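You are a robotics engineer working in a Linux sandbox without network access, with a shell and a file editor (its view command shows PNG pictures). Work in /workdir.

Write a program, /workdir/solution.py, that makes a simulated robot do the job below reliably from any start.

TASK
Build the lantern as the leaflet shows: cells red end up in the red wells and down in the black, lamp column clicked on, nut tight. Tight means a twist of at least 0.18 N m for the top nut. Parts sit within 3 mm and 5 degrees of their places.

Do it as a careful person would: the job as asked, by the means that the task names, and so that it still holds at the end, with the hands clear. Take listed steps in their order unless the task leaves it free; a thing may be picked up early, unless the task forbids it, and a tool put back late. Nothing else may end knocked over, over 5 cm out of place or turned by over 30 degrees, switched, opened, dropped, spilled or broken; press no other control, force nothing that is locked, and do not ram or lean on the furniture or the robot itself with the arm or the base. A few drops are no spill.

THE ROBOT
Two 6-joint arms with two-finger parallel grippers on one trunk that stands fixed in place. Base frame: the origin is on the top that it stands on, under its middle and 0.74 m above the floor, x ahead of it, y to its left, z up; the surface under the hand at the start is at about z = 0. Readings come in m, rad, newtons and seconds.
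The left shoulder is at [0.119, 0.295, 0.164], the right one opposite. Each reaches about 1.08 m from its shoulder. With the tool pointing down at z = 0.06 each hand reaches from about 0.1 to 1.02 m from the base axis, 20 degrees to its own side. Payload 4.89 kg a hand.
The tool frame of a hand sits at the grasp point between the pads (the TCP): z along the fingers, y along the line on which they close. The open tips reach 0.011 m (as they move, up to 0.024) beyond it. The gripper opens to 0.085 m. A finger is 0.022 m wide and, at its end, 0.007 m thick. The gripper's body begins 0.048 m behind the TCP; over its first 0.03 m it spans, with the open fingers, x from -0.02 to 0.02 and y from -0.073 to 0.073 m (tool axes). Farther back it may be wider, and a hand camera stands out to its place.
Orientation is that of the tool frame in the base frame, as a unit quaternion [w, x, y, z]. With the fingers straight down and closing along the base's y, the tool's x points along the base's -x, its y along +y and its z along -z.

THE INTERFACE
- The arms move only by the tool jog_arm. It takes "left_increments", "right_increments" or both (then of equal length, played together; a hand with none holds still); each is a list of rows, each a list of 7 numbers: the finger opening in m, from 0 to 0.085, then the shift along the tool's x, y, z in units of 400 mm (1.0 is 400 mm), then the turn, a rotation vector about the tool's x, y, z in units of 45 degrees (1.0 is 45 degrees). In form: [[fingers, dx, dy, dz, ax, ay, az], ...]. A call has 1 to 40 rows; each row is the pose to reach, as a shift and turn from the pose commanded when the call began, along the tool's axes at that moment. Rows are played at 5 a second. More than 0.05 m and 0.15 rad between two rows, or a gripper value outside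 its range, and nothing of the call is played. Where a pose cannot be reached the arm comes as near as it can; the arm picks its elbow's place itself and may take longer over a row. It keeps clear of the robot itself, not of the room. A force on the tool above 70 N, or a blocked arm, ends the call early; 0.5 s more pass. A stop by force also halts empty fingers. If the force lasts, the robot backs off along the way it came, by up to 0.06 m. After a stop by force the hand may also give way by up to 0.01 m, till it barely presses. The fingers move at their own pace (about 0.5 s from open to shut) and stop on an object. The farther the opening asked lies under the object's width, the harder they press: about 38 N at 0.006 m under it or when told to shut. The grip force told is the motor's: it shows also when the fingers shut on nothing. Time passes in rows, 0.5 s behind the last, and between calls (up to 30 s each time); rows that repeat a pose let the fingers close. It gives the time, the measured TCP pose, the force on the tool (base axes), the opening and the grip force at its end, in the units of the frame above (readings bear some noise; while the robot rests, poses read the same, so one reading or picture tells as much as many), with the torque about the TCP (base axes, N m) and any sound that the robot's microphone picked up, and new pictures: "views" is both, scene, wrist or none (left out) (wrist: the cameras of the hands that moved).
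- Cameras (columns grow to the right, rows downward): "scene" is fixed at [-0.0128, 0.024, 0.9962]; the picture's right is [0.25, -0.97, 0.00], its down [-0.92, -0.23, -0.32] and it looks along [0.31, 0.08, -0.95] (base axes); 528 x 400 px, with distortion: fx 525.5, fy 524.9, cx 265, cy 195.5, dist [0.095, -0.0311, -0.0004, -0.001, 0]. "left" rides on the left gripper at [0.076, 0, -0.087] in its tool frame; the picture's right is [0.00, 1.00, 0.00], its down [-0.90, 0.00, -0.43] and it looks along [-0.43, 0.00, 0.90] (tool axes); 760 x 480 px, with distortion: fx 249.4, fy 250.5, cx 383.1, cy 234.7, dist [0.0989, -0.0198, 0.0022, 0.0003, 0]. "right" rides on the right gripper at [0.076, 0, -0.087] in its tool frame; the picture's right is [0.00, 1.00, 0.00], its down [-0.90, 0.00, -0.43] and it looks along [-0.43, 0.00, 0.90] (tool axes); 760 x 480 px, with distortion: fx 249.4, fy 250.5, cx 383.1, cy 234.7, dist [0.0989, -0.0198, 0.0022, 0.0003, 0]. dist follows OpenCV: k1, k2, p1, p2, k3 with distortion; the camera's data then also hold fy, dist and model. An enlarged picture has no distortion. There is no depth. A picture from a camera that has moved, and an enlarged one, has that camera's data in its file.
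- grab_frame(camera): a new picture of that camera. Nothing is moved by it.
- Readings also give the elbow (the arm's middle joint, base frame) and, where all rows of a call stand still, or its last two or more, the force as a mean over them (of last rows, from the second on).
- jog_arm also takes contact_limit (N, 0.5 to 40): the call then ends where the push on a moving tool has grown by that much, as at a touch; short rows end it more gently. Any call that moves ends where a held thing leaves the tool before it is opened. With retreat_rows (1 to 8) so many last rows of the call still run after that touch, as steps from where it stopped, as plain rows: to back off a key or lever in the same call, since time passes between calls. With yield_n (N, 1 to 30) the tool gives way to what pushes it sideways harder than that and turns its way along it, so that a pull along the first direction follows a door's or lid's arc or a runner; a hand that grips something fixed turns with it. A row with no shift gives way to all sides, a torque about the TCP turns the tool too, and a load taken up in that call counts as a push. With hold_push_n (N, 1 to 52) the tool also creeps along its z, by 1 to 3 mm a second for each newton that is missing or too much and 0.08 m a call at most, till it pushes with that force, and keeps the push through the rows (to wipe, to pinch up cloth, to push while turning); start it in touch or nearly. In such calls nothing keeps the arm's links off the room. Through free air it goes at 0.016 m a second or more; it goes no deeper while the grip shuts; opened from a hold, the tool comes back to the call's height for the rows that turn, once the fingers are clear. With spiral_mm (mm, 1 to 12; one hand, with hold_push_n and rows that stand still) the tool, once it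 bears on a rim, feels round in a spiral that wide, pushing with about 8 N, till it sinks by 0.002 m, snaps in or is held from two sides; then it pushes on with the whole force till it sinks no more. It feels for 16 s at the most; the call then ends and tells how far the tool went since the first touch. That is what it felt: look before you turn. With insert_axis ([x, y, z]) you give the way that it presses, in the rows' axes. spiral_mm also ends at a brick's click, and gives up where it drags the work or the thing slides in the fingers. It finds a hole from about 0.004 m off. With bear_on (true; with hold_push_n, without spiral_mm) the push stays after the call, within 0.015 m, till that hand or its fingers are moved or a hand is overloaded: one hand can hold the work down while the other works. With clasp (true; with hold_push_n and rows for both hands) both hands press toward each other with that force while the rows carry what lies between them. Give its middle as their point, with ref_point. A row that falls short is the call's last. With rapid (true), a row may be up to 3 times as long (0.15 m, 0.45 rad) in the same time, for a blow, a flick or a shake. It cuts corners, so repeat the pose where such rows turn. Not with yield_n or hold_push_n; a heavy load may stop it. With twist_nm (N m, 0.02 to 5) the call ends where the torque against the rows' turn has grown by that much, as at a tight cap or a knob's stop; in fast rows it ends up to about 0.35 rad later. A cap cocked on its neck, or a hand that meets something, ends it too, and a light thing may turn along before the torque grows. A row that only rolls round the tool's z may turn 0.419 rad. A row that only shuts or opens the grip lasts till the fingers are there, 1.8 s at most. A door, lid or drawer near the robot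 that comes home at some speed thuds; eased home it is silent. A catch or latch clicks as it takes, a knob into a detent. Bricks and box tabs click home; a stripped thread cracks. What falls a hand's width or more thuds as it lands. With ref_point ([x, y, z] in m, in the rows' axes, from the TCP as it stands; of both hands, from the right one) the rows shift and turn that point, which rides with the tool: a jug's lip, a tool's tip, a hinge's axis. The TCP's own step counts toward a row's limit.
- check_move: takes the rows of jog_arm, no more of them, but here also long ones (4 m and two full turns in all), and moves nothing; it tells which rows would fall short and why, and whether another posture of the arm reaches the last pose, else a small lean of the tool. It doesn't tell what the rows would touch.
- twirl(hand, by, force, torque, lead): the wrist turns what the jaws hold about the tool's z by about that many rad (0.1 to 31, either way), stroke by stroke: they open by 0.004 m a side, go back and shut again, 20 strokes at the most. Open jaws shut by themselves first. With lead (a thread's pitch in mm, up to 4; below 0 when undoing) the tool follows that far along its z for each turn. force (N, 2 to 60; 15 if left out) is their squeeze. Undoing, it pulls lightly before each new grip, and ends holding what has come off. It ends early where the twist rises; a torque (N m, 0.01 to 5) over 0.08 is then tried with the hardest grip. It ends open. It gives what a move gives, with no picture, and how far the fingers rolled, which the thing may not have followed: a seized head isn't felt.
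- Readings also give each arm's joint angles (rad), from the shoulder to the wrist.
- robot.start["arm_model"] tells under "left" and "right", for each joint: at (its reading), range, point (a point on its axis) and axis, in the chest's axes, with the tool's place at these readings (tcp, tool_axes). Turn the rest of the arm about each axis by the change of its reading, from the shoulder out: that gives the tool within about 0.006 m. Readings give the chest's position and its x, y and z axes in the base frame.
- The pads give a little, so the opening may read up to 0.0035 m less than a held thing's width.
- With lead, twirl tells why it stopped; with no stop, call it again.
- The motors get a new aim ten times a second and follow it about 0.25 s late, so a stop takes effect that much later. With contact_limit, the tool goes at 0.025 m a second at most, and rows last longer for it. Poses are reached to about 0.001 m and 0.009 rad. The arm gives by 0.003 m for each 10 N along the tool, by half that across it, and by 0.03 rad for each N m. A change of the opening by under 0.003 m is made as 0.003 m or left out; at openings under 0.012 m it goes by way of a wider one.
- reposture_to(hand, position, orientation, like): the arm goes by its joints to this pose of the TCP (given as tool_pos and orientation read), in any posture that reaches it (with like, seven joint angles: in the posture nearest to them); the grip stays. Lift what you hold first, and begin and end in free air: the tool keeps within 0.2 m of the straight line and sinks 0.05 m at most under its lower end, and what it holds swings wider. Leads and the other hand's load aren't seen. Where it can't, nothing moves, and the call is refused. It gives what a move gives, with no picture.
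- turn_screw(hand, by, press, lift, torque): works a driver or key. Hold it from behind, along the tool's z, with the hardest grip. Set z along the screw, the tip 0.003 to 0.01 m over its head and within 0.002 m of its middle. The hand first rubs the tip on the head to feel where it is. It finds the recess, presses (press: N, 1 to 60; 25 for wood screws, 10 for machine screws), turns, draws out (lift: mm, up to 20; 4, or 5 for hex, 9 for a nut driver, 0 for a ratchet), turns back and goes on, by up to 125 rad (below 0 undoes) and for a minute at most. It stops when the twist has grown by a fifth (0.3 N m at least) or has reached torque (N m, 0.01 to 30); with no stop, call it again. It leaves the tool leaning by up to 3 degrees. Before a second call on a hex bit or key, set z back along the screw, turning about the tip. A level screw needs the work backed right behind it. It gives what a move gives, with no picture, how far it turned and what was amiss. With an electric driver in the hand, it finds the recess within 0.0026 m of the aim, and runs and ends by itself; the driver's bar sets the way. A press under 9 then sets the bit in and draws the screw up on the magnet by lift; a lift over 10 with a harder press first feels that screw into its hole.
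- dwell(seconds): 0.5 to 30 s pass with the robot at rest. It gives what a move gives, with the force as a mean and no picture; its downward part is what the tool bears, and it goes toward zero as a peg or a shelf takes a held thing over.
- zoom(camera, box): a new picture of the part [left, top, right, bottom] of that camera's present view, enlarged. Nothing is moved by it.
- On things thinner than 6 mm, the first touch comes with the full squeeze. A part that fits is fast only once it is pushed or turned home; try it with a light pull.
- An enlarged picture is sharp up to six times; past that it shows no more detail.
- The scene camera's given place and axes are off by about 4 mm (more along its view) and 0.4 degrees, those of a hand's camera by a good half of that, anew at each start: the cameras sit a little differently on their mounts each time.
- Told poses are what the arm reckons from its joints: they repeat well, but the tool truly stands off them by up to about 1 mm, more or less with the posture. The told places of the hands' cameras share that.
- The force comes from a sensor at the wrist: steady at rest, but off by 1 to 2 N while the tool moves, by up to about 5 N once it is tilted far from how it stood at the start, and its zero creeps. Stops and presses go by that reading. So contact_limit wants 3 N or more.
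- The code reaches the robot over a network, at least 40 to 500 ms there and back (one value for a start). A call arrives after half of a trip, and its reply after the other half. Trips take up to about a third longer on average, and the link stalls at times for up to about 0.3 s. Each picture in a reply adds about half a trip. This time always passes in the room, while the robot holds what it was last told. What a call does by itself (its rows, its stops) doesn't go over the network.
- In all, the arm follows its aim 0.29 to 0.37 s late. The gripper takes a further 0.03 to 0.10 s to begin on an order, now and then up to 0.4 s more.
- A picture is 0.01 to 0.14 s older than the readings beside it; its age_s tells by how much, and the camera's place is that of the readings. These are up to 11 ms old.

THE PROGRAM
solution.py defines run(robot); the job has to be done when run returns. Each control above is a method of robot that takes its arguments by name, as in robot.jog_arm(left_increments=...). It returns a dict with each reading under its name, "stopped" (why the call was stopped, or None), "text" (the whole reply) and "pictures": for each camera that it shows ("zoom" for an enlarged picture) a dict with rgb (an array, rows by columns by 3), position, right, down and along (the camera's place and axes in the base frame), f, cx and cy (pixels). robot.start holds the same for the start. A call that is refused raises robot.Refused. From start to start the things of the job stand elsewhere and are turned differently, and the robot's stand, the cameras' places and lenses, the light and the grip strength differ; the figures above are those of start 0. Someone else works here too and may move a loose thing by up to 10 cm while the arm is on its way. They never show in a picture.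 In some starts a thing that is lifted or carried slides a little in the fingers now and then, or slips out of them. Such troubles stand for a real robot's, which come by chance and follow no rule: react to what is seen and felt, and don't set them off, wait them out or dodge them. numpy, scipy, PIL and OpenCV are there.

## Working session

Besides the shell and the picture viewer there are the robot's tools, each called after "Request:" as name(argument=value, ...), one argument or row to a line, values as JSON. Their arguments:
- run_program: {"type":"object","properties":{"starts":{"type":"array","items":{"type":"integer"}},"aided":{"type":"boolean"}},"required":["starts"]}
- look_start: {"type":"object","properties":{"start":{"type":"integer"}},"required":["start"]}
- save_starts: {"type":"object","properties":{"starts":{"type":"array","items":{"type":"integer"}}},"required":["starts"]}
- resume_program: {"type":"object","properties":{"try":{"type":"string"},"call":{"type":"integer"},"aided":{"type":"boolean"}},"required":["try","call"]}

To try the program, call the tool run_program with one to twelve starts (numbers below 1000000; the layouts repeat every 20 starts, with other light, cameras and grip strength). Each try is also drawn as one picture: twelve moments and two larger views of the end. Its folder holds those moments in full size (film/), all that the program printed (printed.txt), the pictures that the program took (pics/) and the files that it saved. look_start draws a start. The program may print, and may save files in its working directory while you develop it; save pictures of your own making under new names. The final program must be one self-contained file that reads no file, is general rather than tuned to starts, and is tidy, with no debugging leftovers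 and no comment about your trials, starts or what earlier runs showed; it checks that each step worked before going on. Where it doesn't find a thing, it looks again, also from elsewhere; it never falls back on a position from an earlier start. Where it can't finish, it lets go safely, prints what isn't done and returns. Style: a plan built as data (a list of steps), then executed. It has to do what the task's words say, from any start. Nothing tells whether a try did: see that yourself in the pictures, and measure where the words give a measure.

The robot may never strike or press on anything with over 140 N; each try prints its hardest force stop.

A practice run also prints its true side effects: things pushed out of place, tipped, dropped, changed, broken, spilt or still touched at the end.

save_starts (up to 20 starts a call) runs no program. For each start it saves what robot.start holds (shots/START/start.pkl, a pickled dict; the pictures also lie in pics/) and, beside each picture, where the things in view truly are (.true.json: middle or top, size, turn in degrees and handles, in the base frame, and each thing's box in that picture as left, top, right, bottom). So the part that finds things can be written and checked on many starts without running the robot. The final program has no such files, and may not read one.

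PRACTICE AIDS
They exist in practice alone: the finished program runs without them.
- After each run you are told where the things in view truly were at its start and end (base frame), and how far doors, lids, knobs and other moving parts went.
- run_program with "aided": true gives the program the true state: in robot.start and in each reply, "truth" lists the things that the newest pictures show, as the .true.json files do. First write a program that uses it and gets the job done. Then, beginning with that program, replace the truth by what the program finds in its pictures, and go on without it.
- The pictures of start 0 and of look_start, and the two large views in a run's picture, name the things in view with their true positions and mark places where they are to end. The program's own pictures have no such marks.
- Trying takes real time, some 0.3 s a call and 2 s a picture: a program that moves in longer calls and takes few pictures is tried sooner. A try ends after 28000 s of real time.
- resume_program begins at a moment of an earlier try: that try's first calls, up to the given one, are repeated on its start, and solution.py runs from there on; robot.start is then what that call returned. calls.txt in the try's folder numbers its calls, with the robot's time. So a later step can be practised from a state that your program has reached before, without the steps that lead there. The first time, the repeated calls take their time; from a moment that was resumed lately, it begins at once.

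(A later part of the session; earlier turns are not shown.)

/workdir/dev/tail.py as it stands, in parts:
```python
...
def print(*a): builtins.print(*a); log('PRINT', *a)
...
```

```bash
cd /workdir; cat src/60_skills.py
```

```text
# ---------------------------------------------------------------- handling the parts

FINGER_PLAY = 0.005
HOVER = 0.045
OVER_ROD = ROD_TOP + 0.018
LIGHT_PUSH, GRIP_PUSH = 8, 23           # N
SLIDE_LIMIT, PITCH_LIMIT = 0.0055, 6    # m, degrees
SEAT_PLAY, TOP_PLAY = 0.0025, 0.0017
THREAD_PITCH = 0.001
TIGHT, TIGHT_ENOUGH = 0.28, 0.23        # N m
SPINS = np.arange(-180, 180, 15)        # degrees
SLANTS = (38, 45, 52)                   # degrees


def best(options, merits):
    """The option with the highest merit, and that merit."""
    return options[int(np.argmax(merits))], float(np.max(merits))


def grip_merits(bench, arm, thing, grasps, span, pose=None):
    """How well the arm can take a loose thing, or put it down in the given pose, in each of these grasps."""
    grips = [(pose or thing.pose) @ grasp.inverse() for grasp in grasps]
    room = bench.room(arm, [thing], other_parked=True)
    merits = arm.merit([(grip, grip.shifted(HOVER * UP)) for grip in grips], room, span + 2 * FINGER_PLAY)
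    for miss in bench.misses:
        merits *= [0.05 if norm(grip.p - miss.p) < 0.035 and abs(grip.R[:, 1] @ miss.R[:, 1]) > 0.8 else 1 for grip in grips]
    return merits


def spin_merits(bench, arm, thing, pose=None):
    """How well the arm can take a standing part in its usual grasp, for each of the spins."""
    return grip_merits(bench, arm, thing, [thing.part.grasp(spin) for spin in SPINS], thing.part.width, pose)


def seat_place(bench, well):
    """Where a part goes: into the well at this bearing from the base's first red one, or (None) onto the rod."""
    return bench.base.pose.p if well is None else bench.base.pose.to_base(WELL_CIRCLE / 1000 * heading(well))


def seat_facing(bench, arm, part, well):
    """The bearing that suits the arm best for putting the part in its place, and its merit."""
    x, y, _ = seat_place(bench, well)
    spins = SPINS
    if well is not None:
        spins = np.degrees(np.arctan2(bench.base.pose.p[1] - y, bench.base.pose.p[0] - x)) + np.arange(-40, 41, 8)
    options = [[upright(x, y, z) @ part.grasp(spin).inverse() for z in (part.seat, OVER_ROD)] for spin in spins]
    room = bench.room(arm, other_parked=True)
    if well is None:
        room.posts = room.posts[norm(room.posts[:, :2] - [x, y], axis=1) > 0.01].tolist() + [(x, y, 0.056, 0.03)]
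    return best(spins, arm.merit(options, room, part.width + 0.007))


def take(bench, arm, thing, grasp, span):
    """Grips a loose thing from above so that it has this pose in the tool frame, and lifts it."""
    def grip():
        return thing.pose @ grasp.inverse()

    bench.other(arm).park()
    arm.set_fingers(span + 2 * FINGER_PLAY)
    arm.travel(grip().shifted(HOVER * UP))
    bench.check_place(arm, thing, 0.015)
    bench.misses.append(grip())
    arm.line(grip().shifted(0.028 * UP))
    if not (arm.feel(grip()) or arm.feel(grip())):
        raise Trouble(f"the fingers met something beside the {thing.part.name}")
    bench.check_place(arm, thing, 0.004)
    arm.settle(grip(), 0.001)
    close_on(arm, thing, span)
    bench.misses.pop()
    bench.note_home(thing)
    arm.line(arm.pose.shifted(0.02 * UP), stride=0.007)


def pick(bench, arm, thing, facing):
    """Takes a standing part in its usual grasp, the camera facing about this way if there is room for that."""
    wishes = [1 + 0.1 * thing.pose.R @ heading(spin) @ heading(facing) for spin in SPINS]
    spin, _ = best(SPINS, spin_merits(bench, arm, thing) * wishes)
    thing.pose = thing.pose @ upright(0, 0, 0, np.radians(spin))
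    take(bench, arm, thing, thing.part.grasp(), thing.part.width)


def close_on(arm, thing, span):
    """Shuts the fingers on a thing of this width that is between them."""
    arm.set_fingers(0)
    if abs(arm.gap - span + 0.001) > 0.003:
        raise Trouble(f"the fingers did not close on the {thing.part.name}")
    arm.load, arm.grasp, arm.span = thing, arm.pose.inverse() @ thing.pose, span
    arm.grasp.p[1] -= arm.pose.to_local(thing.middle())[1]


def let_go(arm):
    arm.load = None
    arm.set_fingers(arm.span + 0.007)


def free_places(bench, thing, rests):
    """The thing as it would rest in these ways on the free places where parts have stood."""
    homes = [home for home, radius in bench.homes if radius >= thing.part.radius]
    places = [Thing(thing.part, rest.shifted(home - TRAY_FLOOR * UP)) for home in homes for rest in rests]
    return [place for place in places if all(place.gap_to(other) > 0.004 for other in bench.known() if other is not thing)]


def standing_place(bench, arm, thing, grasp):
    """The pose in which the arm can best stand a thing that it holds like this, and its merit."""
    turns, options = [upright(0, 0, 0, spin) for spin in np.radians(SPINS)], []
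    grasps = [grasp @ spun.inverse() for spun in turns]
    for place in free_places(bench, thing, [upright(0, 0, TRAY_FLOOR)]):
        spun, merit = best(turns, grip_merits(bench, arm, thing, grasps, thing.part.width, place.pose))
        options.append((place.pose @ spun, merit * max(0.05, spin_merits(bench, arm, thing, place.pose).max())))
    return max(options, key=lambda option: option[1], default=(None, 0))


def set_down(bench, arm, pose=None):
    """Puts the load down in this pose, or else upright on a free place."""
    bench.other(arm).park()
    pose = pose or standing_place(bench, arm, arm.load, arm.grasp)[0]
    if not pose:
        raise NoWay(f"there is no free place for the {arm.load.part.name}")
    arm.travel(arm.holding(pose).shifted(HOVER * UP))
    arm.sink(HOVER + 0.015, TOUCH + 1)
    let_go(arm)
    arm.line(arm.pose.shifted(HOVER * UP))


def slanted_grip(bench, thing):
    """The best way to take a part that lies or is hemmed in, and to stand it elsewhere.

    Gives its merit, the arm, the thing as seen from the side that is taken, and the grasp.
    """
    part, options = thing.part, []
    if thing.lies():
        sides, grasps = (thing, thing.reversed()), [part.slanted_grasp(slant) for slant in SLANTS]
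    else:
        sides = [Thing(part, thing.pose @ upright(0, 0, 0, spin)) for spin in np.radians(SPINS)]
        grasps = [replace(part, lean=lean).grasp() for lean in (0, 18, 33)]
    for arm, grasp in itertools.product(bench.arms, grasps):
        _, standing = standing_place(bench, arm, thing, grasp)
        for side in sides:
            options.append((standing * grip_merits(bench, arm, thing, [grasp], part.width, side.pose)[0], arm, side, grasp))
    return max(options, key=lambda option: option[0])


def lay_clear(bench, thing):
    """Moves a lying part by its two ends, if it can, to where there is room for a slanted grip."""
    part = thing.part
    grasp, slanted = part.endwise_grasp(thing.middle()[2] - RIM_TOP - 0.0025), part.slanted_grasp(SLANTS[1])

    def merit(arm, place):
        return grip_merits(bench, arm, thing, [grasp], part.height, place.pose)[0]

    def next_merit(place):
        return max(grip_merits(bench, arm, thing, [slanted], part.width, end.pose)[0]
                   for arm in bench.arms for end in (place, place.reversed()))

    rests = [part.lying(bearing) for bearing in range(0, 360, 30)]
    places = [(place, next_merit(place)) for place in free_places(bench, thing, rests)]
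    options = [(merit(arm, end) * merit(arm, place) * then, arm, end, place)
               for arm in bench.arms for end in (thing, thing.reversed()) for place, then in places]
    total, arm, end, place = max(options, key=lambda option: option[0], default=(0,) * 4)
    if total > 0:
        thing.become(end)
        take(bench, arm, thing, grasp, part.height)
        set_down(bench, arm, place.pose)


def stand_clear(bench, things):
    """Stands one of these parts, which lie or are hemmed in, on a free place."""
    thing = max(things, key=lambda thing: slanted_grip(bench, thing)[0])
    if thing.lies() and slanted_grip(bench, thing)[0] < 0.05:
        lay_clear(bench, thing)
    merit, arm, side, grasp = slanted_grip(bench, thing)
    if merit <= 0:
        raise NoWay(f"there is no room round the {thing.part.name}")
    thing.become(side)
    take(bench, arm, thing, grasp, thing.part.width)
    set_down(bench, arm)


def meeting(bench, giver, taker):
    """Poses low over the bench in which the two hands can hold the giver's load by its two ends."""
    thing, part = giver.load, giver.load.part
    other_end = Pose(part.height * UP, turn(np.pi * Y))
    room = replace(bench.room(giver), balls=MAST)

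    def hold(arm, grasp, pose):
        """The best grip on a part with this axis, the same grip drawn back, and their merit."""
        grips = [pose @ upright(0, 0, 0, spin) @ grasp.inverse() for spin in np.radians(SPINS[::2])]
        options = [(grip, grip.shifted(HOVER * pose.axis)) for grip in grips]
        return best(options, arm.merit(options, room, part.width + 0.02) * [0.9 + 0.1 * grip.R[2, 0] for grip in grips])

    def bodies(arm, poses):
        return np.array([arm.body(posture) for posture in arm.solve(poses)])

    chance, found = np.random.default_rng(0), []
    for height in np.arange(0.08, 0.4, 0.025):
        for _ in range(40):
            middle = vec(*np.clip(thing.pose.p[:2] + chance.uniform(-0.15, 0.15, 2), [0.2, -0.3], [0.45, 0.3]), height)
            axis = unit(-giver.kinematics.side * Y + chance.uniform(-1, 1, 3) * [1, 0, 0.6])
            pose = Pose(middle - part.height / 2 * axis, turn_between(UP, axis))
            (giving, first), (taking, second) = hold(giver, giver.grasp, pose), hold(taker, part.grasp(), pose @ other_end)
            if first * second > 0:
                gap = ball_gaps(bodies(giver, giving), bodies(taker, taking[::-1])).min()
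                merit = first * second * np.clip(gap / 0.01 - 1, 0, 1)
                if merit > 0:
                    found.append((merit - 2 * height, merit, giving[0], taking[0]))
        if any(merit > 0.7 for _, merit, *_ in found):
            break
    if not found:
        raise NoWay("the hands find no place to meet")
    return max(found, key=lambda item: item[0])[2:]


def turn_over(bench, giver, taker):
    """Passes a cell or the column end to end from one hand to the other."""
    thing = giver.load
    giving, taking = meeting(bench, giver, taker)
    giver.travel(giving)
    away = -thing.pose.axis
    taker.set_fingers(thing.part.width + 0.02)
    taker.travel(taking.shifted(HOVER * away))
    bench.check_load(giver)
    turned = thing.reversed()
    facing = turned.pose.R.T @ np.cross(taking.R[:, 1], turned.pose.axis)
    turned.pose = turned.pose @ upright(0, 0, 0, np.arctan2(facing[1], facing[0]))
    taking = turned.pose @ thing.part.grasp().inverse()
    taker.line(taking.shifted(0.02 * away))
    if not taker.feel(taking):
        raise Trouble("the hands met each other")
    taker.settle(taking, 0.001)
    thing.become(turned)
    giver.load = None
    close_on(taker, thing, thing.part.width)
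    giver.set_fingers(thing.part.width + 0.02)
    giver.line(giver.pose.shifted(-HOVER * away))
    giver.park()


def check_grip(bench, arm):
    """Measures how the load sits in the fingers, and makes sure that it has not slid too far to be fitted."""
    bench.check_load(arm)
    part = arm.load.part
    slide = part.grasp().inverse() @ arm.grasp
    if norm(slide.to_base(part.grip * UP) - part.grip * UP) > SLIDE_LIMIT or angle_between(slide.axis, UP) > PITCH_LIMIT:
        raise Trouble(f"the {part.name} has slid in the {arm.name} hand")


def lower(bench, arm, well, force):
    """Lowers the load towards its seat until it takes this force."""
    thing = arm.load
    seated = Pose(seat_place(bench, well), turn_between(thing.pose.axis, UP) @ thing.pose.R)
    arm.sink(thing.pose.p[2] - thing.part.seat + 0.006, force, None if well is None else arm.holding(seated).p)


def set_in(bench, arm, well, facing):
    """Sets the load into a well or over the rod, as far as a light push takes it."""
    thing, part = arm.load, arm.load.part

    def at(height):
        return arm.holding(upright(*seat_place(bench, well)[:2], height, np.radians(facing)))

    arm.travel(at(OVER_ROD))
    bench.check_base(arm, 0.012)
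    check_grip(bench, arm)
    arm.line(at(OVER_ROD))
    if well is not None:
        arm.line(at(part.seat + part.height + 0.018))
        bench.check_base(arm)
        check_grip(bench, arm)
        arm.line(at(thing.pose.p[2]))
    arm.line(at(part.entry + 0.008))
    check_grip(bench, arm)
    arm.settle(at(part.entry + 0.003))
    bench.heard.clear()
    lower(bench, arm, well, LIGHT_PUSH)
    if thing.pose.p[2] > part.snug:
        arm.feel_round(LIGHT_PUSH)
        lower(bench, arm, well, LIGHT_PUSH)
    if thing.pose.p[2] > part.snug:
        raise Trouble(f"the {part.name} does not go in")
    thing.fitted, thing.well = True, well


def press_home(bench, arm, thing):
    """Presses on the top of a part with the finger tips, drawing a cell upright as it does. Gives the height of its foot."""
    part, R = thing.part, arm.pose.R
    top = thing.pose.p + part.height * UP
    edge = tip_reach(part.spread) * R[:, 2] - FINGER_WIDTH / 2 * np.clip(R[2, 0] / 0.05, -1, 1) * R[:, 0]
    arm.line(Pose(vec(*arm.pose.p[:2], (top - edge)[2] + 0.008), R))
    arm.set_fingers(part.spread)
    if arm.gap > part.spread + 0.004:
        raise Trouble(f"the {part.name} stands higher than it should")
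    arm.settle(Pose(top - edge + 0.005 * UP, R), 0.001)
    over = None if thing.well is None else seat_place(bench, thing.well) - edge
    return arm.sink(top[2] - part.height - part.seat + 0.012, part.push, over) + edge[2] - part.height


def back_off(arm):
    arm.line(arm.pose.shifted(max(0.05, ROD_TOP + 0.05 - arm.pose.p[2]) * UP))


def put_back(bench):
    """Carries the lantern by its rod back to where it stood at first."""
    def grip(spin):
        return Pose(bench.base.pose.p + (ROD_TOP - 0.008) * UP, attitude(spin))

    def merit(arm, spin):
        way = [grip(spin).shifted(share * (bench.stand - bench.base.pose.p)) for share in (0, 0.5, 1)]
        return arm.merit([way], bench.room(arm, [bench.base], other_parked=True), 0.03)[0]

    arm, spin = max(itertools.product(bench.arms, SPINS), key=lambda option: merit(*option))
    bench.other(arm).park()
    arm.set_fingers(0.03)
    arm.travel(grip(spin).shifted(HOVER * UP))
    bench.check_base(arm, 0.012)
    if not arm.feel(grip(spin)):
        raise Trouble("the fingers met something beside the rod")
    arm.set_fingers(0)
    start = arm.pose.p
    arm.line(arm.pose.shifted(0.005 * UP))
    arm.feel(arm.pose.shifted(bench.stand - bench.base.pose.p), 6)
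    arm.sink(0.012, TOUCH + 3)
    arm.set_fingers(0.03)
    bench.move_lantern(bench.base.pose.shifted((arm.pose.p - start) * [1, 1, 0]))
    back_off(arm)
    bench.check_base(arm, 0.012)


def best_fetch(bench, part, well, things):
    """The best way to get one of these things into a hand as this part.

    Gives its merit, the arm that is to fit it, that arm's bearing, the arm that picks it up, and the thing.
    """
    options = []
    for arm in bench.arms:
        facing, merit = seat_facing(bench, arm, part, well)
        for thing in things:
            if not thing.lies():
                picker = arm if thing.part is part else bench.other(arm)
                mine, others = (spin_merits(bench, hand, thing).max() for hand in (picker, bench.other(picker)))
                options.append((merit * mine * (1.2 - 0.2 * others) * (1 if picker is arm else 0.5), arm, facing, picker, thing))
    return max(options, key=lambda option: option[0], default=(0,) * 5)


def fetch(bench, part, well):
    """Gets such a part, the right way up, into the hand that is best placed to fit it. Gives that arm and its bearing."""
    things = [thing for thing in bench.loose(part) if thing.pose]
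    if not things:
        raise Trouble(f"no {part.name} is in sight")
    if max(seat_facing(bench, arm, part, well)[1] for arm in bench.arms) < 0.1 and norm(bench.base.pose.p - bench.stand) > 0.02:
        put_back(bench)
    if best_fetch(bench, part, well, things)[0] <= 0:
        stand_clear(bench, things)
    merit, arm, facing, picker, thing = best_fetch(bench, part, well, things)
    if merit <= 0:
        raise NoWay(f"no hand can bring the {part.name} to its place")
    pick(bench, picker, thing, facing if picker is arm else 90 * picker.kinematics.side)
    arm = picker if thing.part is part else bench.other(picker)
    if arm is not picker:
        turn_over(bench, picker, arm)
    return arm, seat_facing(bench, arm, part, well)[0]


def reach_for(bench, thing):
    """Brings an open hand down round a part that is on the lantern already. Gives that arm."""
    part = thing.part
    options = [(arm, *seat_facing(bench, arm, part, thing.well)) for arm in bench.arms]
    arm, facing, _ = max(options, key=lambda option: option[2] * (1 - option[0].pose.p[2]))

    def at(height):
        return upright(*seat_place(bench, thing.well)[:2], height) @ part.grasp(facing).inverse()

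    bench.other(arm).park()
    arm.set_fingers(part.width + 2 * FINGER_PLAY)
    arm.travel(at(OVER_ROD))
    bench.check_base(arm, 0.012)
    arm.settle(at(OVER_ROD), 0.001)
    thing.pose = upright(*seat_place(bench, thing.well)[:2], thing.pose.p[2])
    if not arm.feel(at(thing.pose.p[2])):
        raise Trouble(f"the fingers met something beside the {part.name}")
    return arm


def bring(bench, part, well=None):
    """Gets the part onto the lantern, if it is not there yet, and a hand to it. Gives the part and the arm."""
    thing = bench.fitted(part, well)
    if thing:
        return thing, reach_for(bench, thing)
    arm, facing = fetch(bench, part, well)
    set_in(bench, arm, well, facing)
    return arm.load, arm


def check_seat(bench, arm, thing):
    """Presses the part home and makes sure that it sits at its height."""
    thing.pose.p[2] = press_home(bench, arm, thing)
    back_off(arm)
    error = thing.pose.p[2] - thing.part.seat
    if abs(error) > SEAT_PLAY:
        thing.fitted = error > 0
        raise Trouble(f"the {thing.part.name} is {1000 * error:.1f} mm off its seat")


def check_upright(bench, arm, cell):
    """Makes sure that the top of a cell stands over its well."""
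    for _ in range(3):
        bench.check_base(arm)
        bench.check_top(arm, cell)
        if norm((cell.pose.p - seat_place(bench, cell.well))[:2]) < TOP_PLAY:
            return
        check_seat(bench, arm, cell)
    raise Trouble("the cell leans in its well")


def fit_part(bench, part, well=None):
    """Puts a part into a well or onto the rod, presses it home and checks how it sits."""
    thing, arm = bring(bench, part, well)
    if arm.load:
        highest = thing.pose.p[2]
        if well is not None:
            lower(bench, arm, well, GRIP_PUSH)
        let_go(arm)
        thing.pose.p[2] = highest
    check_seat(bench, arm, thing)
    if well is not None:
        check_upright(bench, arm, thing)
    if part is COLUMN and not any("snap" in sound or "click" in sound for sound in bench.heard):
        raise Trouble("the lamp column did not click")


def run_down_nut(bench):
    """Sets the nut on the thread and spins it down to the hood."""
    nut, arm = bring(bench, NUT)
    arm.load = None
    for _ in range(3):
        if arm.twirl(6 * np.pi, THREAD_PITCH, 0.08):
            break
    nut.pose = upright(*arm.pose.p[:2], NUT.seat + 0.002)
    check_seat(bench, arm, nut)


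def tighten_nut(bench):
    """Turns the nut against its seat in small steps, bearing down so that the lantern does not turn along."""
    _, arm = bring(bench, NUT)
    start, readings, twist = arm.pose.turned(turn(0.3 * UP), arm.pose.p), [0], 0
    for _ in range(5):
        arm.line(start)
        zero = arm.torque[2]
        arm.set_fingers(0)
        relief = arm.bear(0.004, 14)
        for _ in range(8):
            arm.jog([arm.pose.turned(turn(-0.08 * UP), arm.pose.p)] * 2)
            readings.append(arm.torque[2] - zero)
            twist = max(twist, np.mean(readings[-2:]))
            if twist > TIGHT:
                break
        arm.line(arm.pose.shifted(relief))
        arm.set_fingers(NUT.width + 2 * FINGER_PLAY)
        if twist > TIGHT:
            break
    back_off(arm)
    if twist < TIGHT_ENOUGH:
        raise Trouble("the nut does not get tight")
    print(f"The nut is tight at {twist:.2f} N m.")


def raise_hands(bench):
    for arm in bench.arms:
        arm.line(arm.pose.shifted(max(0, 0.38 - arm.pose.p[2]) * UP), stride=0.04)
    bench.park()


def calibrate(bench, index):
    bench.calibrate(bench.arms[index])
    bench.park()


def free_hands(bench):
    """Takes the hands out of whatever they were at, puts down what they hold and parks them."""
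    for arm in bench.arms:
        if not arm.load and arm.pose.p[2] < 0.25:
            arm.set_fingers(max(arm.opening, arm.gap + 0.007))
            arm.feel(arm.pose.shifted(-HOVER * arm.pose.axis), 10)
    for arm in bench.arms:
        if arm.load:
            if norm((arm.load.pose.p - bench.base.pose.p)[:2]) < BASE.radius:
                arm.line(arm.pose.shifted(max(0, OVER_ROD - arm.load.pose.p[2]) * UP))
            set_down(bench, arm)
    bench.park()
```

```bash
cd /workdir; python3 - <<'E'
import re
for s in (207,206):
    L=[l.split() for l in open(f'runs/033_start{s}/calls.txt')]
    prev=0; out=[]
    for l in L:
        t=float(l[1]); 
        if l[3]!='zoom': out.append(f"{l[0]}:{l[3][:3]}{t-prev:.1f}")
        else: out.append('z')
        prev=t
    print(s,' '.join(out))
E
ls runs/033_start207/film runs/033_start207/pics | head -30; ls runs/033_start207/pics | wc -l
```

```text
207 1:jog0.9 2:jog1.0 3:jog2.9 4:jog3.0 z z z z z z z z z z 15:jog19.8 z 17:jog3.7 z 19:jog3.1 z 21:jog5.8 22:jog2.8 z 24:jog3.3 z 26:jog2.8 27:jog3.1 z 29:jog4.3 z 31:jog3.2 z 33:jog5.7 34:jog2.8 z 36:jog3.3 z 38:jog3.0 39:jog1.5 40:jog4.2 z 42:jog1.0 43:jog2.3 z 45:jog1.4 46:jog1.3 47:jog4.5 z z 50:jog1.3 51:jog1.9 z z 54:jog1.4 55:jog1.1 z 57:jog1.5 58:jog0.9 59:jog0.9 60:jog0.8 61:jog0.9 62:jog1.3 63:jog0.9 64:jog0.9 65:jog0.8 66:jog1.1 67:jog0.9 68:jog0.8 69:jog0.9 70:jog0.9 71:jog0.9 72:jog0.9 73:jog0.8 74:jog0.9 75:jog0.9 76:jog0.9 77:jog0.9 78:jog0.8 79:jog0.9 80:jog0.9 81:jog1.2 82:jog1.3 83:jog1.5 84:jog0.9 85:jog2.5 86:jog0.8 87:jog0.9 88:jog0.9 89:jog0.9 90:jog0.8 91:jog2.3 z z 94:jog1.6 95:jog5.5 z 97:jog1.1 98:jog2.1 z 100:jog1.4 101:jog1.3 102:jog3.3 z z 105:jog1.4 106:jog1.9 z z 109:jog1.5 110:jog1.1 z 112:jog1.5 113:jog0.9 114:jog0.8 115:jog0.9 116:jog0.9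 117:jog1.3 118:jog0.9 119:jog0.9 120:jog0.8 121:jog1.1 122:jog1.0 123:jog0.8 124:jog0.9 125:jog0.9 126:jog0.9 127:jog0.9 128:jog1.2 129:jog1.1 130:jog1.3 131:jog0.9 132:jog1.5 133:jog0.9 134:jog0.9 135:jog0.9 136:jog0.8 137:jog0.9 138:jog0.9 139:jog0.9 140:jog0.8 141:jog0.9 142:jog2.3 z z 145:jog1.6 146:jog4.9 z 148:jog1.1 149:jog2.3 z 151:jog1.5 152:jog1.3 153:jog7.5 154:jog1.3 155:jog3.3 z 157:jog1.7 158:jog1.6 159:jog1.5 160:jog1.3 161:jog1.3 162:jog5.3 163:jog1.6 164:jog7.8 165:jog1.8 z z 168:jog1.5 169:jog1.8 z z 172:jog1.5 173:jog1.1 z 175:jog1.4 176:jog0.9 177:jog0.9 178:jog0.9 179:jog1.4 180:jog0.8 181:jog0.9 182:jog0.9 183:jog1.0 184:jog0.9 185:jog0.9 186:jog0.9 187:jog0.9 188:jog0.8 189:jog0.9 190:jog0.9 191:jog0.9 192:jog0.9 193:jog0.8 194:jog0.9 195:jog0.9 196:jog0.9 197:jog0.9 198:jog0.8 199:jog0.9 200:jog0.9 201:jog0.9 202:jog1.2 203:jog1.3 204:jog1.3 205:jog0.9 206:jog2.2 207:jog0.9 208:jog0.9 209:jog0.9 210:jog0.9 211:jog0.8 212:jog2.3 z z 215:jog5.5 216:jog1.3 217:jog4.3 z 219:jog1.1 220:jog2.3 z 222:jog1.1 223:jog1.2 224:jog1.3 225:jog6.4 226:jog1.7 227:jog3.3 z 229:jog1.7 230:jog1.8 231:jog1.3 232:jog1.3 233:jog1.3 234:jog6.1 235:jog1.7 236:jog5.7 z z 239:jog1.5 240:jog1.9 z z 243:jog1.5 244:jog1.1 z 246:jog1.5 247:jog0.9 248:jog0.9 249:jog1.0 250:jog0.9 251:jog1.3 252:jog0.9 253:jog0.9 254:jog0.9 255:jog0.9 256:jog0.8 257:jog1.2 258:jog0.8 259:jog0.9 260:jog0.9 261:jog0.9 262:jog0.8 263:jog0.9 264:jog0.9 265:jog0.9 266:jog0.9 267:jog1.3 268:jog1.2 269:jog1.3 270:jog0.9 271:jog2.2 272:jog0.9 273:jog0.9 274:jog0.8 275:jog0.9 276:jog0.9 277:jog0.9 278:jog2.2 z z 281:jog1.6 282:jog2.1 z 284:jog1.1 285:jog2.3 z 287:jog1.3 288:jog0.9 289:jog1.9 290:jog1.3 291:jog4.1 z z 294:jog1.5 295:jog1.3 z 297:jog1.4 298:jog1.0 299:jog0.8 300:jog0.9 301:jog0.9 302:jog1.9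 303:jog0.9 304:jog5.9 305:jog0.9 306:jog0.9 307:jog0.9 308:jog1.2 309:jog1.1 310:jog1.3 311:jog0.9 312:jog1.3 313:jog0.9 314:jog0.8 315:jog0.9 316:jog0.9 317:jog0.9 318:jog1.9 319:jog2.9 320:jog1.3 321:jog4.3 z 323:jog1.4 324:jog2.1 z 326:jog1.8 327:jog1.3 328:jog3.9 z z 331:jog1.4 332:jog0.8 z 334:jog1.4 335:jog0.9 336:jog0.8 337:jog0.9 338:jog1.3 339:jog0.9 340:jog5.5 341:jog0.9 342:jog0.9 343:jog0.9 344:jog1.3 345:jog1.0 346:jog1.3 347:jog0.9 348:jog1.3 349:jog0.9 350:jog0.9 351:jog0.9 352:jog0.9 353:jog0.8 354:jog0.9 355:jog1.1 356:jog1.5 357:jog1.5 358:jog1.9 z 360:jog1.1 361:jog2.2 z 363:jog1.4 364:jog1.3 365:jog3.9 z z 368:jog1.3 369:jog0.9 z 371:jog1.3 372:jog0.9 373:jog0.9 374:jog0.9 375:jog0.9 376:jog4.0 377:jog0.9 378:jog0.9 379:jog0.9 380:jog1.2 381:jog0.9 382:jog1.3 383:jog0.9 384:jog1.4 385:jog0.9 386:jog0.9 387:jog0.9 388:jog0.9 389:jog1.4 390:jog3.3 391:jog1.8 392:jog4.1 z 394:jog1.1 395:jog2.2 z 397:jog2.3 398:jog1.3 399:jog4.1 z z 402:jog1.5 403:jog1.3 z 405:jog1.6 406:jog0.8 407:jog0.9 408:jog0.9 409:jog4.9 410:jog0.9 411:jog0.9 412:jog0.8 413:jog1.3 414:jog1.1 415:jog1.3 416:jog0.9 417:jog1.4 418:jog0.9 419:jog0.9 420:jog0.9 421:jog1.5 422:jog1.4 423:jog2.0 z 425:jog1.0 426:jog2.3 z 428:jog1.0 429:jog1.3 430:jog1.3 431:jog4.5 z z 434:jog1.4 435:jog0.9 z 437:jog1.4 438:jog0.8 439:jog0.9 440:jog0.9 441:jog0.9 442:jog3.0 443:jog0.9 444:jog0.8 445:jog0.9 446:jog1.3 447:jog1.1 448:jog1.2 449:jog0.9 450:jog0.9 451:jog1.4 452:jog0.9 453:jog0.8 454:jog0.9 455:jog1.3 456:jog3.0 457:jog1.3 458:jog4.1 z 460:jog1.3 461:jog2.1 z 463:jog1.2 464:jog1.5 465:jog1.2 466:jog3.9 z z 469:jog1.6 470:jog0.8 z 472:jog1.6 473:jog0.8 474:jog0.9 475:jog0.9 476:jog0.9 477:jog1.2 478:jog0.9 479:jog1.1 480:jog0.9 481:jog0.9 482:jog0.9 483:twi66.6 484:twi63.3 485:twi33.7 486:jog0.9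 487:jog1.3 488:jog0.9 489:jog1.4 490:jog0.8 491:jog0.9 492:jog0.9 493:jog1.3 494:jog1.3 495:jog0.9 z 497:jog2.6 498:jog1.5 499:jog1.2 500:jog0.9 501:jog0.9 502:jog1.1 503:jog1.0 504:jog1.1 505:jog1.1 506:jog1.1 507:jog1.1 508:jog1.0 509:jog0.9 510:jog1.3 511:jog1.2 512:jog1.1 513:jog3.1 514:jog2.9
206 1:jog1.2 2:jog1.6 3:jog4.2 4:jog3.0 z z z z z z z z z z 15:jog19.8 z 17:jog3.9 z 19:jog3.9 z 21:jog5.7 22:jog3.2 z 24:jog3.5 z 26:jog2.8 27:jog3.4 z 29:jog4.5 z 31:jog3.5 z 33:jog5.7 34:jog3.3 z 36:jog3.5 z 38:jog3.4 39:jog1.8 40:jog4.5 z 42:jog1.2 43:jog2.2 z 45:jog1.6 46:jog1.4 47:jog5.0 z z 50:jog1.5 51:jog2.1 z z 54:jog1.7 55:jog1.2 z 57:jog1.9 58:jog1.0 59:jog1.0 60:jog1.0 61:jog1.0 62:jog1.5 63:jog1.0 64:jog1.0 65:jog1.1 66:jog1.1 67:jog1.0 68:jog1.0 69:jog1.1 70:jog1.0 71:jog1.0 72:jog1.0 73:jog1.0 74:jog1.0 75:jog1.1 76:jog1.0 77:jog1.4 78:jog1.4 79:jog1.4 80:jog1.0 81:jog2.4 82:jog1.0 83:jog1.0 84:jog1.0 85:jog1.1 86:jog1.0 87:jog2.4 z z 90:jog1.7 91:jog5.1 z 93:jog1.2 94:jog2.3 z 96:jog1.7 97:jog1.4 98:jog4.6 z z 101:jog1.5 102:jog2.0 z z 105:jog1.7 106:jog1.2 z 108:jog1.8 109:jog1.0 110:jog1.0 111:jog1.0 112:jog1.0 113:jog1.4 114:jog1.1 115:jog1.0 116:jog1.0 117:jog1.2 118:jog1.0 119:jog1.0 120:jog1.0 121:jog1.0 122:jog1.0 123:jog1.0 124:jog1.0 125:jog1.1 126:jog1.0 127:jog1.0 128:jog1.0 129:jog1.0 130:jog1.0 131:jog1.0 132:jog1.3 133:jog1.4 134:jog1.4 135:jog1.0 136:jog2.6 137:jog1.0 138:jog1.0 139:jog1.1 140:jog1.0 141:jog1.0 142:jog1.0 143:jog2.5 z z 146:jog1.7 147:jog5.1 z 149:jog1.2 150:jog2.5 z 152:jog1.3 153:jog1.4 154:jog1.4 155:jog7.3 156:jog1.6 157:jog4.1 z 159:jog1.8 160:jog2.0 161:jog1.4 162:jog1.4 163:jog1.5 164:jog6.0 165:jog2.0 166:jog7.0 167:jog2.2 z z 170:jog1.7 171:jog2.0 z z 174:jog1.7 175:jog1.2 z 177:jog1.8 178:jog1.0 179:jog1.0 180:jog1.0 181:jog1.5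 182:jog1.0 183:jog1.0 184:jog1.0 185:jog1.0 186:jog1.1 187:jog1.0 188:jog1.1 189:jog1.0 190:jog1.0 191:jog1.0 192:jog1.1 193:jog1.0 194:jog1.0 195:jog1.0 196:jog1.4 197:jog1.4 198:jog1.4 199:jog1.0 200:jog2.4 201:jog1.0 202:jog1.0 203:jog1.1 204:jog1.0 205:jog2.4 z z 208:jog5.1 209:jog1.2 210:jog4.4 z 212:jog1.3 213:jog2.4 z 215:jog1.7 216:jog1.4 217:jog8.8 218:jog1.6 219:jog6.5 z 221:jog1.8 222:jog2.0 223:jog1.4 224:jog1.5 225:jog1.4 226:jog4.0 227:jog7.6 z z 230:jog1.7 231:jog2.1 z z 234:jog1.8 235:jog1.2 z 237:jog1.7 238:jog1.5 239:jog1.0 240:jog1.0 241:jog1.0 242:jog1.2 243:jog1.0 244:jog1.0 245:jog1.0 246:jog1.0 247:jog1.0 248:jog1.0 249:jog1.0 250:jog1.1 251:jog1.0 252:jog1.0 253:jog1.0 254:jog1.0 255:jog1.4 256:jog1.5 257:jog1.4 258:jog1.0 259:jog1.0 260:jog2.5 261:jog1.0 262:jog1.0 263:jog1.1 264:jog1.0 265:jog1.0 266:jog2.4 z z 269:jog1.9 270:jog2.0 z 272:jog1.2 273:jog2.5 z 275:jog1.5 276:jog1.5 277:jog1.4 278:jog4.2 z z 281:jog1.6 282:jog1.5 z 284:jog1.6 285:jog1.0 286:jog1.0 287:jog1.0 288:jog1.0 289:jog7.2 290:jog1.0 291:jog1.0 292:jog1.0 293:jog1.4 294:jog1.3 295:jog1.6 296:jog1.0 297:jog1.5 298:jog1.8 299:jog1.9 300:jog1.0 301:jog2.0 302:jog3.1 303:jog1.4 304:jog4.7 z 306:jog1.7 307:jog2.2 z 309:jog2.3 310:jog3.2 311:jog4.6 z z z z z z z z 320:jog14.3 321:jog5.4 z 323:jog1.6 324:jog2.4 z 326:jog1.9 327:jog1.4 328:jog3.9 z z 331:jog1.7 332:jog1.0 z 334:jog1.5 335:jog1.0 336:jog6.0 337:jog1.0 338:jog1.0 339:jog1.0 340:jog1.4 341:jog1.2 342:jog1.4 343:jog1.0 344:jog1.5 345:jog1.0 346:jog1.1 347:jog1.0 348:jog1.0 349:jog1.0 350:jog1.0 351:jog1.2 352:jog1.6 353:jog1.5 354:jog2.1 z 356:jog1.2 357:jog2.4 z 359:jog2.2 360:jog1.4 361:jog3.9 z z 364:jog1.5 365:jog1.0 z 367:jog1.5 368:jog4.2 369:jog1.0 370:jog1.1 371:jog1.0 372:jog1.4 373:jog1.0 374:jog1.6 375:jog1.0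 376:jog1.4 377:jog1.0 378:jog1.1 379:jog1.0 380:jog1.6 381:jog3.5 382:jog1.6 383:jog4.3 z 385:jog1.2 386:jog2.2 z 388:jog1.5 389:jog2.1 390:jog1.4 391:jog4.4 z z 394:jog1.7 395:jog1.4 z 397:jog1.8 398:jog1.0 399:jog1.0 400:jog5.0 401:jog1.0 402:jog1.0 403:jog1.0 404:jog1.4 405:jog1.2 406:jog1.5 407:jog1.0 408:jog1.5 409:jog1.0 410:jog1.0 411:jog1.0 412:jog1.8 413:jog1.5 414:jog2.4 z 416:jog1.1 417:jog2.5 z 419:jog1.7 420:jog1.4 421:jog4.8 z z 424:jog1.6 425:jog1.1 z 427:jog1.6 428:jog3.1 429:jog1.0 430:jog1.1 431:jog1.0 432:jog1.4 433:jog1.2 434:jog1.6 435:jog1.0 436:jog1.5 437:jog1.1 438:jog1.0 439:jog1.0 440:jog1.4 441:jog2.9 442:jog1.4 443:jog4.7 z 445:jog1.2 446:jog2.5 z 448:jog1.6 449:jog1.4 450:jog4.1 z z 453:jog1.7 454:jog1.0 z 456:jog1.6 457:jog1.0 458:jog1.0 459:jog1.0 460:jog1.1 461:jog1.3 462:jog1.0 463:jog1.0 464:jog1.1 465:jog3.3 466:jog1.1 467:jog1.0 468:jog1.0 469:jog1.1 470:twi67.3 471:twi65.1 472:twi34.4 473:jog1.0 474:jog1.5 475:jog1.0 476:jog1.5 477:jog1.0 478:jog1.1 479:jog1.0 480:jog1.4 481:jog1.4 482:jog1.0 z 484:jog1.1 485:jog2.4 486:jog1.6 487:jog1.4 488:jog1.0 489:jog1.0 490:jog1.3 491:jog1.2 492:jog1.2 493:jog1.2 494:jog1.2 495:jog1.2 496:jog1.2 497:jog1.2 498:jog1.0 499:jog1.5 500:jog2.6 501:jog1.4 502:jog1.0 503:jog1.0 504:jog1.2 505:jog1.2 506:jog1.0 507:jog1.4 508:jog1.4 509:jog1.4 510:jog3.2 511:jog3.1
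runs/033_start207/film:
00_0s.png
01_44s.png
02_84s.png
03_109s.png
04_135s.png
05_172s.png
06_244s.png
07_304s.png
08_376s.png
09_465s.png
10_701s.png
11_834s.png

runs/033_start207/pics:
000_left.json
000_left.png
000_right.json
000_right.png
000_scene.json
000_scene.png
006_zoom.json
006_zoom.png
007_zoom.json
007_zoom.png
008_zoom.json
008_zoom.png
009_zoom.json
009_zoom.png
010_zoom.json
184
```

```bash
cd /workdir; cat src/70_plan.py; cat build.sh; cat dev/tail.py; cat dev/resume.sh
```

```text
# ---------------------------------------------------------------- the plan

ATTEMPTS = 8

PLAN = [
    ("raise the hands", raise_hands),
    ("find the parts", Bench.survey),
    ("calibrate the left camera", calibrate, 0),
    ("calibrate the right camera", calibrate, 1),
    ("cell into the first red well, red end up", fit_part, CELL, 0),
    ("cell into the second red well, red end up", fit_part, CELL, 180),
    ("cell into the first black well, red end down", fit_part, TURNED_CELL, 90),
    ("cell into the second black well, red end down", fit_part, TURNED_CELL, 270),
    ("cover over the cells", fit_part, COVER),
    ("lamp column clicked on", fit_part, COLUMN),
    ("reflector on the column", fit_part, REFLECTOR),
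    ("globe on the cover", fit_part, GLOBE),
    ("hood on the globe", fit_part, HOOD),
    ("nut run down the thread", run_down_nut),
    ("nut tight", tighten_nut),
    ("hands clear", free_hands),
]


def carry_out(bench, what, action, *details):
    """Does one step of the plan and tells whether it is done. Before each new attempt it frees the hands and looks again."""
    for attempt in range(ATTEMPTS):
        try:
            if attempt:
                free_hands(bench)
                if action is not free_hands:
                    bench.survey()
            action(bench, *details)
            return True
        except (Trouble, ValueError, bench.robot.Refused) as trouble:
            print(f"{what}: {trouble}")
    return False


def run(robot):
    bench = Bench(robot)
    for index, step in enumerate(PLAN):
        if not carry_out(bench, *step):
            undone = PLAN[index:-1] if carry_out(bench, *PLAN[-1]) else PLAN[index:]
            print("Not done:", "; ".join(what for what, *_ in undone) or "nothing")
            return
#!/bin/bash
# build.sh final | dev [extra files]
cd /workdir
if [ "$1" = final ]; then cat src/*.py > solution.py; else shift; cat src/*.py "$@" dev/tail.py > solution.py; fi
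python3 -m py_compile solution.py && wc -l solution.py


# ================= dev logging
import builtins, time, pickle, traceback, functools
np.set_printoptions(precision=2, suppress=True, linewidth=220)
_LOG = open('log.txt', 'w')
def log(*a): builtins.print(*a, file=_LOG, flush=True)
def print(*a): builtins.print(*a); log('PRINT', *a)
_S = dict(n=0, depth=0, t=0, views=[], picn=0, share=0)
def _ps(p): return 'None' if p is None else f"{p.p*1000} tilt{np.degrees(np.arctan2(p.axis[:2], abs(p.axis[2])))}{'v' if p.axis[2]<0 else ''}"
class Spy:
    def __init__(s, r): s.r = r; s.start = r.start; s.Refused = r.Refused
    def __getattr__(s, name):
        def call(**k):
            _S['n'] += 1
            rep = getattr(s.r, name)(**k)
            if name not in ('zoom', 'grab_frame'):
                _S['t'] = rep.get('t', 0)
                for h in ('left', 'right'):
                    if h + '_increments' in k or k.get('hand') == h or name == 'dwell':
                        o = {a: b for a, b in k.items() if 'increments' not in a}
                        extra = {a: b for a, b in rep.items() if not a.startswith(('left', 'right', 'chest')) and a not in ('t', 'text', 'pictures', 'truth', 'head pan, tilt') and not a.startswith('stop')}
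                        log(f"      #{_S['n']} t{_S['t']:.0f} {name} {h[0]} x{len(k.get(h+'_increments', []))} {o or ''} p{np.array(rep[h+'_tool_pos'])*1000} F{np.array(rep[h+'_contact_force'])} T{np.array(rep[h+'_torque'])*100} gap{rep[h+'_finger_gap']*1000:.1f}/{rep[h+'_grasp_force']} {(rep['stopped'] or '').replace('the force on the tool changed by as much as was asked','touch').split('; the commanded pose')[0]} {extra or ''}")
                if name != 'jog_arm' or 'hold_push_n' in k: log('        TEXT', [l for l in rep.get('text', '').split('\n') if not l.startswith(('left_', 'right_', 'chest', 't:'))])
            else:
                _S['pic'] = rep['pictures'].get('zoom'); _S['picn'] = _S['n']; _S['truth'] = rep.get('truth')
            return rep
        return call
def _trace(owner, name, show=None):
    f = getattr(owner, name) if isinstance(owner, type) else globals()[name]
    @functools.wraps(f)
    def g(*a, **k):
        d = [getattr(x, 'name', None) or (x.part.name if isinstance(x, Thing) else round(x, 3) if isinstance(x, (int, float)) else '') for x in a]
        t = time.process_time()
        if not show: log('  ' * _S['depth'] + name, *[x for x in d if x != ''])
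        _S['depth'] += 1
        try: r = f(*a, **k)
        except Trouble as e: log('  ' * _S['depth'] + '!!', name, e); raise
        finally: _S['depth'] -= 1
        if show: log('  ' * _S['depth'] + name, *[x for x in d if x != ''], show(a, r), f'cpu{time.process_time()-t:.1f}')
        return r
    if isinstance(owner, type): setattr(owner, name, g)
    else: globals()[name] = g
_fit = View.fit
def _fit2(self, edges, pose, slack, expected=None):
    r = _fit(self, edges, pose, slack, expected); _S['fit'] = r
    if _S.get('keep'): _S['views'].append(dict(n=_S['picn'], tag=_S['keep'], edges=repr(edges), start=(pose.p, pose.R), expected=expected and (expected.p, expected.R), pose=(r.pose.p, r.pose.R), share=r.share, slack=slack,
        camera=(self.camera.p, self.camera.R), f=self.f, centre=self.centre, screens=self.screens, solids=[(s.part.name, s.pose.p, s.pose.R) for s in self.solids], truth=_S.get('truth')))
    _S['share'] = max(_S.get('share', 0), r.share)
    return r
View.fit = _fit2
def _keeping(name):
    f = getattr(Bench, name)
    def g(*a, **k):
        _S['keep'] = name; _S['share'] = 0
        try: return f(*a, **k)
        except Trouble: log(f"   pic#{_S['picn']} share {_S['share']:.2f}"); raise
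        finally: _S['keep'] = None
    setattr(Bench, name, g)
for _n in dir(Bench):
    if _n.startswith('check_'): _keeping(_n)
_sh = lambda: f"pic#{_S['picn']} share {_S['share']:.2f}"
_trace(Bench, 'check_place', lambda a, r: f"{_sh()} {_ps(a[2].pose)}{' TURNED' * (a[2].part is TURNED_COLUMN)}")
_trace(Bench, 'check_base', lambda a, r: f"{_sh()} {_ps(a[0].base.pose)} yaw {np.degrees(rotvec_of(a[0].base.pose.R)[2]):.1f}")
_trace(Bench, 'check_top', lambda a, r: f"{_sh()} off {(a[2].pose.p - seat_place(a[0], a[2].well))[:2]*1000}")
def _off(arm):
    d = arm.load.part.grasp(0).inverse() @ arm.grasp
    return f"off{(d.to_base(arm.load.part.grip*UP)-arm.load.part.grip*UP)*1000} rot{np.degrees(rotvec_of(d.R))}"
_trace(Bench, 'check_load', lambda a, r: f"{_sh()} {_off(a[1])}")
_trace(Bench, 'calibrate', lambda a, r: f"{a[1].mount[:3]*1000} {_ps(a[0].base.pose)}")
_trace(Bench, 'survey', lambda a, r: ' | '.join(f"{t.part.name} {t.pose and (t.pose.p*1000).round()}{'v' * (t.part is TURNED_CELL) + ('' if not t.pose or t.pose.axis[2]>0.98 else str(t.pose.axis))}" for t in [a[0].base] + a[0].loose()))
_trace(Bench, 'find_leaflet', lambda a, r: _ps(r))
_trace(None, 'meeting', lambda a, r: f"{r[0].p*1000}{r[0].axis} {r[1].p*1000}{r[1].axis}")
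for _n in ('fetch', 'pick', 'turn_over', 'set_in', 'let_go', 'set_down', 'stand_clear', 'lay_clear', 'take', 'put_back'): _trace(None, _n)
PLAN = [(w, getattr(Bench, f.__name__) if f.__qualname__.startswith('Bench') else f, *r) for w, f, *r in PLAN]
_trace(Arm, 'feel', lambda a, r: f"{r} {a[0].load and _ps(a[0].load.pose)}")
_trace(Arm, 'sink', lambda a, r: f"{r*1000:.1f} {a[0].load and _ps(a[0].load.pose)}")
_trace(None, 'press_home', lambda a, r: f"foot {r*1000:.1f}")
_trace(None, 'measure', lambda a, r: f'pic#{_S["picn"]} share {r.share:.2f} {_ps(r.pose)}')
_trace(Arm, 'route', lambda a, r: f"{len(r)} legs")
_jog = Arm.jog
def _jog2(self, poses, **k):
    p0 = self.pose.p; r = _jog(self, poses, **k)
    if norm(poses[-1].p - p0) > 0: log(f"         step{(poses[-1].p-p0)*1000} err{(self.pose.p-poses[-1].p)*1000} aerr{np.degrees(rotvec_of(self.pose.R@poses[-1].R.T))}")
    return r
Arm.jog = _jog2
_PARTS = dict(BASE=BASE, CELL=CELL, TURNED_CELL=TURNED_CELL, COVER=COVER, COLUMN=COLUMN, TURNED_COLUMN=TURNED_COLUMN, REFLECTOR=REFLECTOR, GLOBE=GLOBE, HOOD=HOOD, NUT=NUT)
_STATES = {}
def _enc(v, b):
    if isinstance(v, Pose): return ('Pose', v.p.copy(), v.R.copy())
    if isinstance(v, Part): return ('Part', [k for k, p in _PARTS.items() if p is v][0])
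    if isinstance(v, Thing): return ('Thing', ([b.base] + b.parts).index(v))
    if isinstance(v, list) and v and isinstance(v[0], Pose): return ('raw', [])
    return ('raw', v)
def _dec(v, b):
    return Pose(v[1], v[2]) if v[0] == 'Pose' else _PARTS[v[1]] if v[0] == 'Part' else ([b.base] + b.parts)[v[1]] if v[0] == 'Thing' else v[1]
def _owners(b): return [b, *b.arms, b.base, *b.parts]
def dump_state(b, tag):
    skip = ('robot', 'bench', 'arms', 'parts', 'base', 'kinematics', 'reply')
    st = [{k: _enc(v, b) for k, v in vars(o).items() if k not in skip} for o in _owners(b)]
    for d in st:
        if 'lens' in d: d['lens'] = ('raw', dict(d['lens'][1], rgb=np.zeros(d['lens'][1]['rgb'].shape[:2] + (0,))))
    _STATES[_S['n']] = pickle.dumps((tag, st)); log(f"STATE {_S['n']} {tag}")
    pickle.dump(_STATES, open('states.pkl', 'wb'))
def load_state(robot):
    import base64
    tag, st = pickle.loads(base64.b64decode(_STATE)); _S['n'] = _STATE_N
    robot.start['pictures'] = {h: st[1 + i]['lens'][1] for i, h in enumerate(('left', 'right'))}
    b = Bench(robot)
    for o, d in zip(_owners(b), st):
        for k, v in d.items(): setattr(o, k, _dec(v, b))
    for a in b.arms: a.take_readings(robot.start)
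    return tag, b
_run = run
def run(robot):
    try: _run(Spy(robot))
    except Exception: log(traceback.format_exc()); builtins.print('CRASH', traceback.format_exc()[-300:])
    finally: pickle.dump(_S['views'], open('views.pkl', 'wb'))
#!/bin/bash
# resume.sh run call extra.py : builds a dev solution that starts from a dumped state
cd /workdir
python3 -c "
import pickle,base64
print('_STATE_N = $2');print('_STATE =',repr(base64.b64encode(pickle.load(open('runs/$1/states.pkl','rb'))[$2])))" > /tmp/state.py
./build.sh dev /tmp/state.py ${@:3}
```

```bash
cd /workdir; cp solution.py /tmp/final_a478.py
cat > solution.py <<'E'
def run(robot):
    s = robot.start
    print({k: v for k, v in s.items() if k in ('t', 'stopped', 'heard') or 'force' in k or 'tool_pos' in k or 'gap' in k})
E
```

```text
(no output)
```

Request:
resume_program(
  try="runs/033_start207",
  call=482,
)

```text
start 207: the program ran to its end; ended at 635 s after 0 calls; force stops 1, the hardest at 160 N; side effects: lantern nut is still touched; picture: runs/034_start207/film.png
truly, at the start (base frame, m): lantern base middle [0.349, 0.033, 0.091], turned 70.0 degrees; lantern cell middle [0.26, 0.285, 0.031], turned -180.0 degrees; lantern cell middle [0.26, 0.225, 0.031], turned -180.0 degrees; lantern cell middle [0.32, 0.285, 0.031], turned -180.0 degrees; lantern cell middle [0.32, 0.225, 0.031], turned -180.0 degrees; cell cover middle [0.287, -0.142, 0.032], turned 180.0 degrees; reflector cone middle [0.29, 0.17, 0.014], turned -180.0 degrees; lantern globe middle [0.285, -0.265, 0.044], turned 180.0 degrees; lantern hood middle [0.411, -0.18, 0.022], turned 180.0 degrees; lamp column middle [0.38, 0.285, 0.026], turned -180.0 degrees; top nut middle [0.38, 0.185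, 0.014], turned -180.0 degrees; blue shorts middle [0.421, 0.541, 0.034], its own corners (two of the hem, then the upper outer ends) [[0.431, 0.587, 0.001], [0.302, 0.578, 0.001], [0.303, 0.474, 0.005], [0.451, 0.448, 0.002]], the middle of its top edge [0.345, 0.521, 0.001], 18% lying open; lantern leaflet middle [0.621, 0.135, 0.133], turned -82.0 degrees; globe tray middle [0.345, -0.2, 0.007], turned -90.0 degrees
truly, at the end (base frame, m): lantern base middle [0.35, 0.032, 0.091], turned 70.0 degrees; lantern cell middle [0.324, 0.02, 0.037], turned 13.0 degrees; lantern cell middle [0.376, 0.045, 0.037], turned 158.0 degrees; cell cover middle [0.351, 0.032, 0.06], turned -158.0 degrees; reflector cone middle [0.35, 0.031, 0.134], turned -177.0 degrees; lantern hood middle [0.351, 0.032, 0.153], turned -162.0 degrees; lamp column middle [0.351, 0.032, 0.106], turned -145.0 degrees; top nut middle [0.35, 0.032, 0.182], turned 176.0 degrees; cell tray middle [0.32, 0.23, 0.007], turned -90.0 degrees; lantern leaflet middle [0.621, 0.135, 0.133], turned -82.0 degrees; globe tray middle [0.345, -0.2, 0.007], turned -90.0 degrees
{'stopped': None, 't': 634.7, 'left_tool_pos': [0.2804, 0.1986, 0.625], 'left_contact_force': [0.1, 0.2, -0.2], 'left_finger_gap': 0.0092, 'left_grasp_force': 0.0, 'right_tool_pos': [0.3506, 0.0323, 0.2041], 'right_contact_force': [-1.5, 1.9, 2.0], 'right_finger_gap': 0.029, 'right_grasp_force': 43.0}
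```

Request:
resume_program(
  try="runs/033_start207",
  call=318,
)

```text
start 207: the program ran to its end; ended at 429 s after 0 calls; force stops 0; side effects: none; picture: runs/035_start207/film.png
truly, at the start (base frame, m): lantern base middle [0.349, 0.033, 0.091], turned 70.0 degrees; lantern cell middle [0.26, 0.285, 0.031], turned -180.0 degrees; lantern cell middle [0.26, 0.225, 0.031], turned -180.0 degrees; lantern cell middle [0.32, 0.285, 0.031], turned -180.0 degrees; lantern cell middle [0.32, 0.225, 0.031], turned -180.0 degrees; cell cover middle [0.287, -0.142, 0.032], turned 180.0 degrees; reflector cone middle [0.29, 0.17, 0.014], turned -180.0 degrees; lantern globe middle [0.285, -0.265, 0.044], turned 180.0 degrees; lantern hood middle [0.411, -0.18, 0.022], turned 180.0 degrees; lamp column middle [0.38, 0.285, 0.026], turned -180.0 degrees; top nut middle [0.38, 0.185, 0.014], turned -180.0 degrees; blue shorts middle [0.421, 0.541, 0.034], its own corners (two of the hem, then the upper outer ends) [[0.431, 0.587, 0.001], [0.302, 0.578, 0.001], [0.303, 0.474, 0.005], [0.451, 0.448, 0.002]], the middle of its top edge [0.345, 0.521, 0.001], 18% lying open; lantern leaflet middle [0.621, 0.135, 0.133], turned -82.0 degrees; globe tray middle [0.345, -0.2, 0.007], turned -90.0 degrees
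truly, at the end (base frame, m): lantern base middle [0.349, 0.032, 0.091], turned 70.0 degrees; lantern cell middle [0.323, 0.02, 0.037], turned 13.0 degrees; lantern cell middle [0.376, 0.045, 0.037], turned 158.0 degrees; cell cover middle [0.35, 0.033, 0.06], turned -163.0 degrees; reflector cone middle [0.29, 0.17, 0.014], turned 180.0 degrees; lantern globe middle [0.285, -0.265, 0.044], turned 180.0 degrees; lantern hood middle [0.411, -0.18, 0.022], turned 180.0 degrees; lamp column middle [0.38, 0.285, 0.026], turned 180.0 degrees; top nut middle [0.38, 0.185, 0.014], turned 180.0 degrees; cell tray middle [0.32, 0.23, 0.007], turned -90.0 degrees; lantern leaflet middle [0.621, 0.135, 0.133], turned -82.0 degrees; globe tray middle [0.345, -0.2, 0.007], turned -90.0 degrees
{'stopped': None, 't': 429.0, 'left_tool_pos': [0.344, 0.0341, 0.2305], 'left_contact_force': [0.6, -1.3, -0.5], 'left_finger_gap': 0.0079, 'left_grasp_force': 0.0, 'right_tool_pos': [0.2802, -0.1964, 0.6252], 'right_contact_force': [0.4, 0.9, 0.6], 'right_finger_gap': 0.0465, 'right_grasp_force': 0.0}
```

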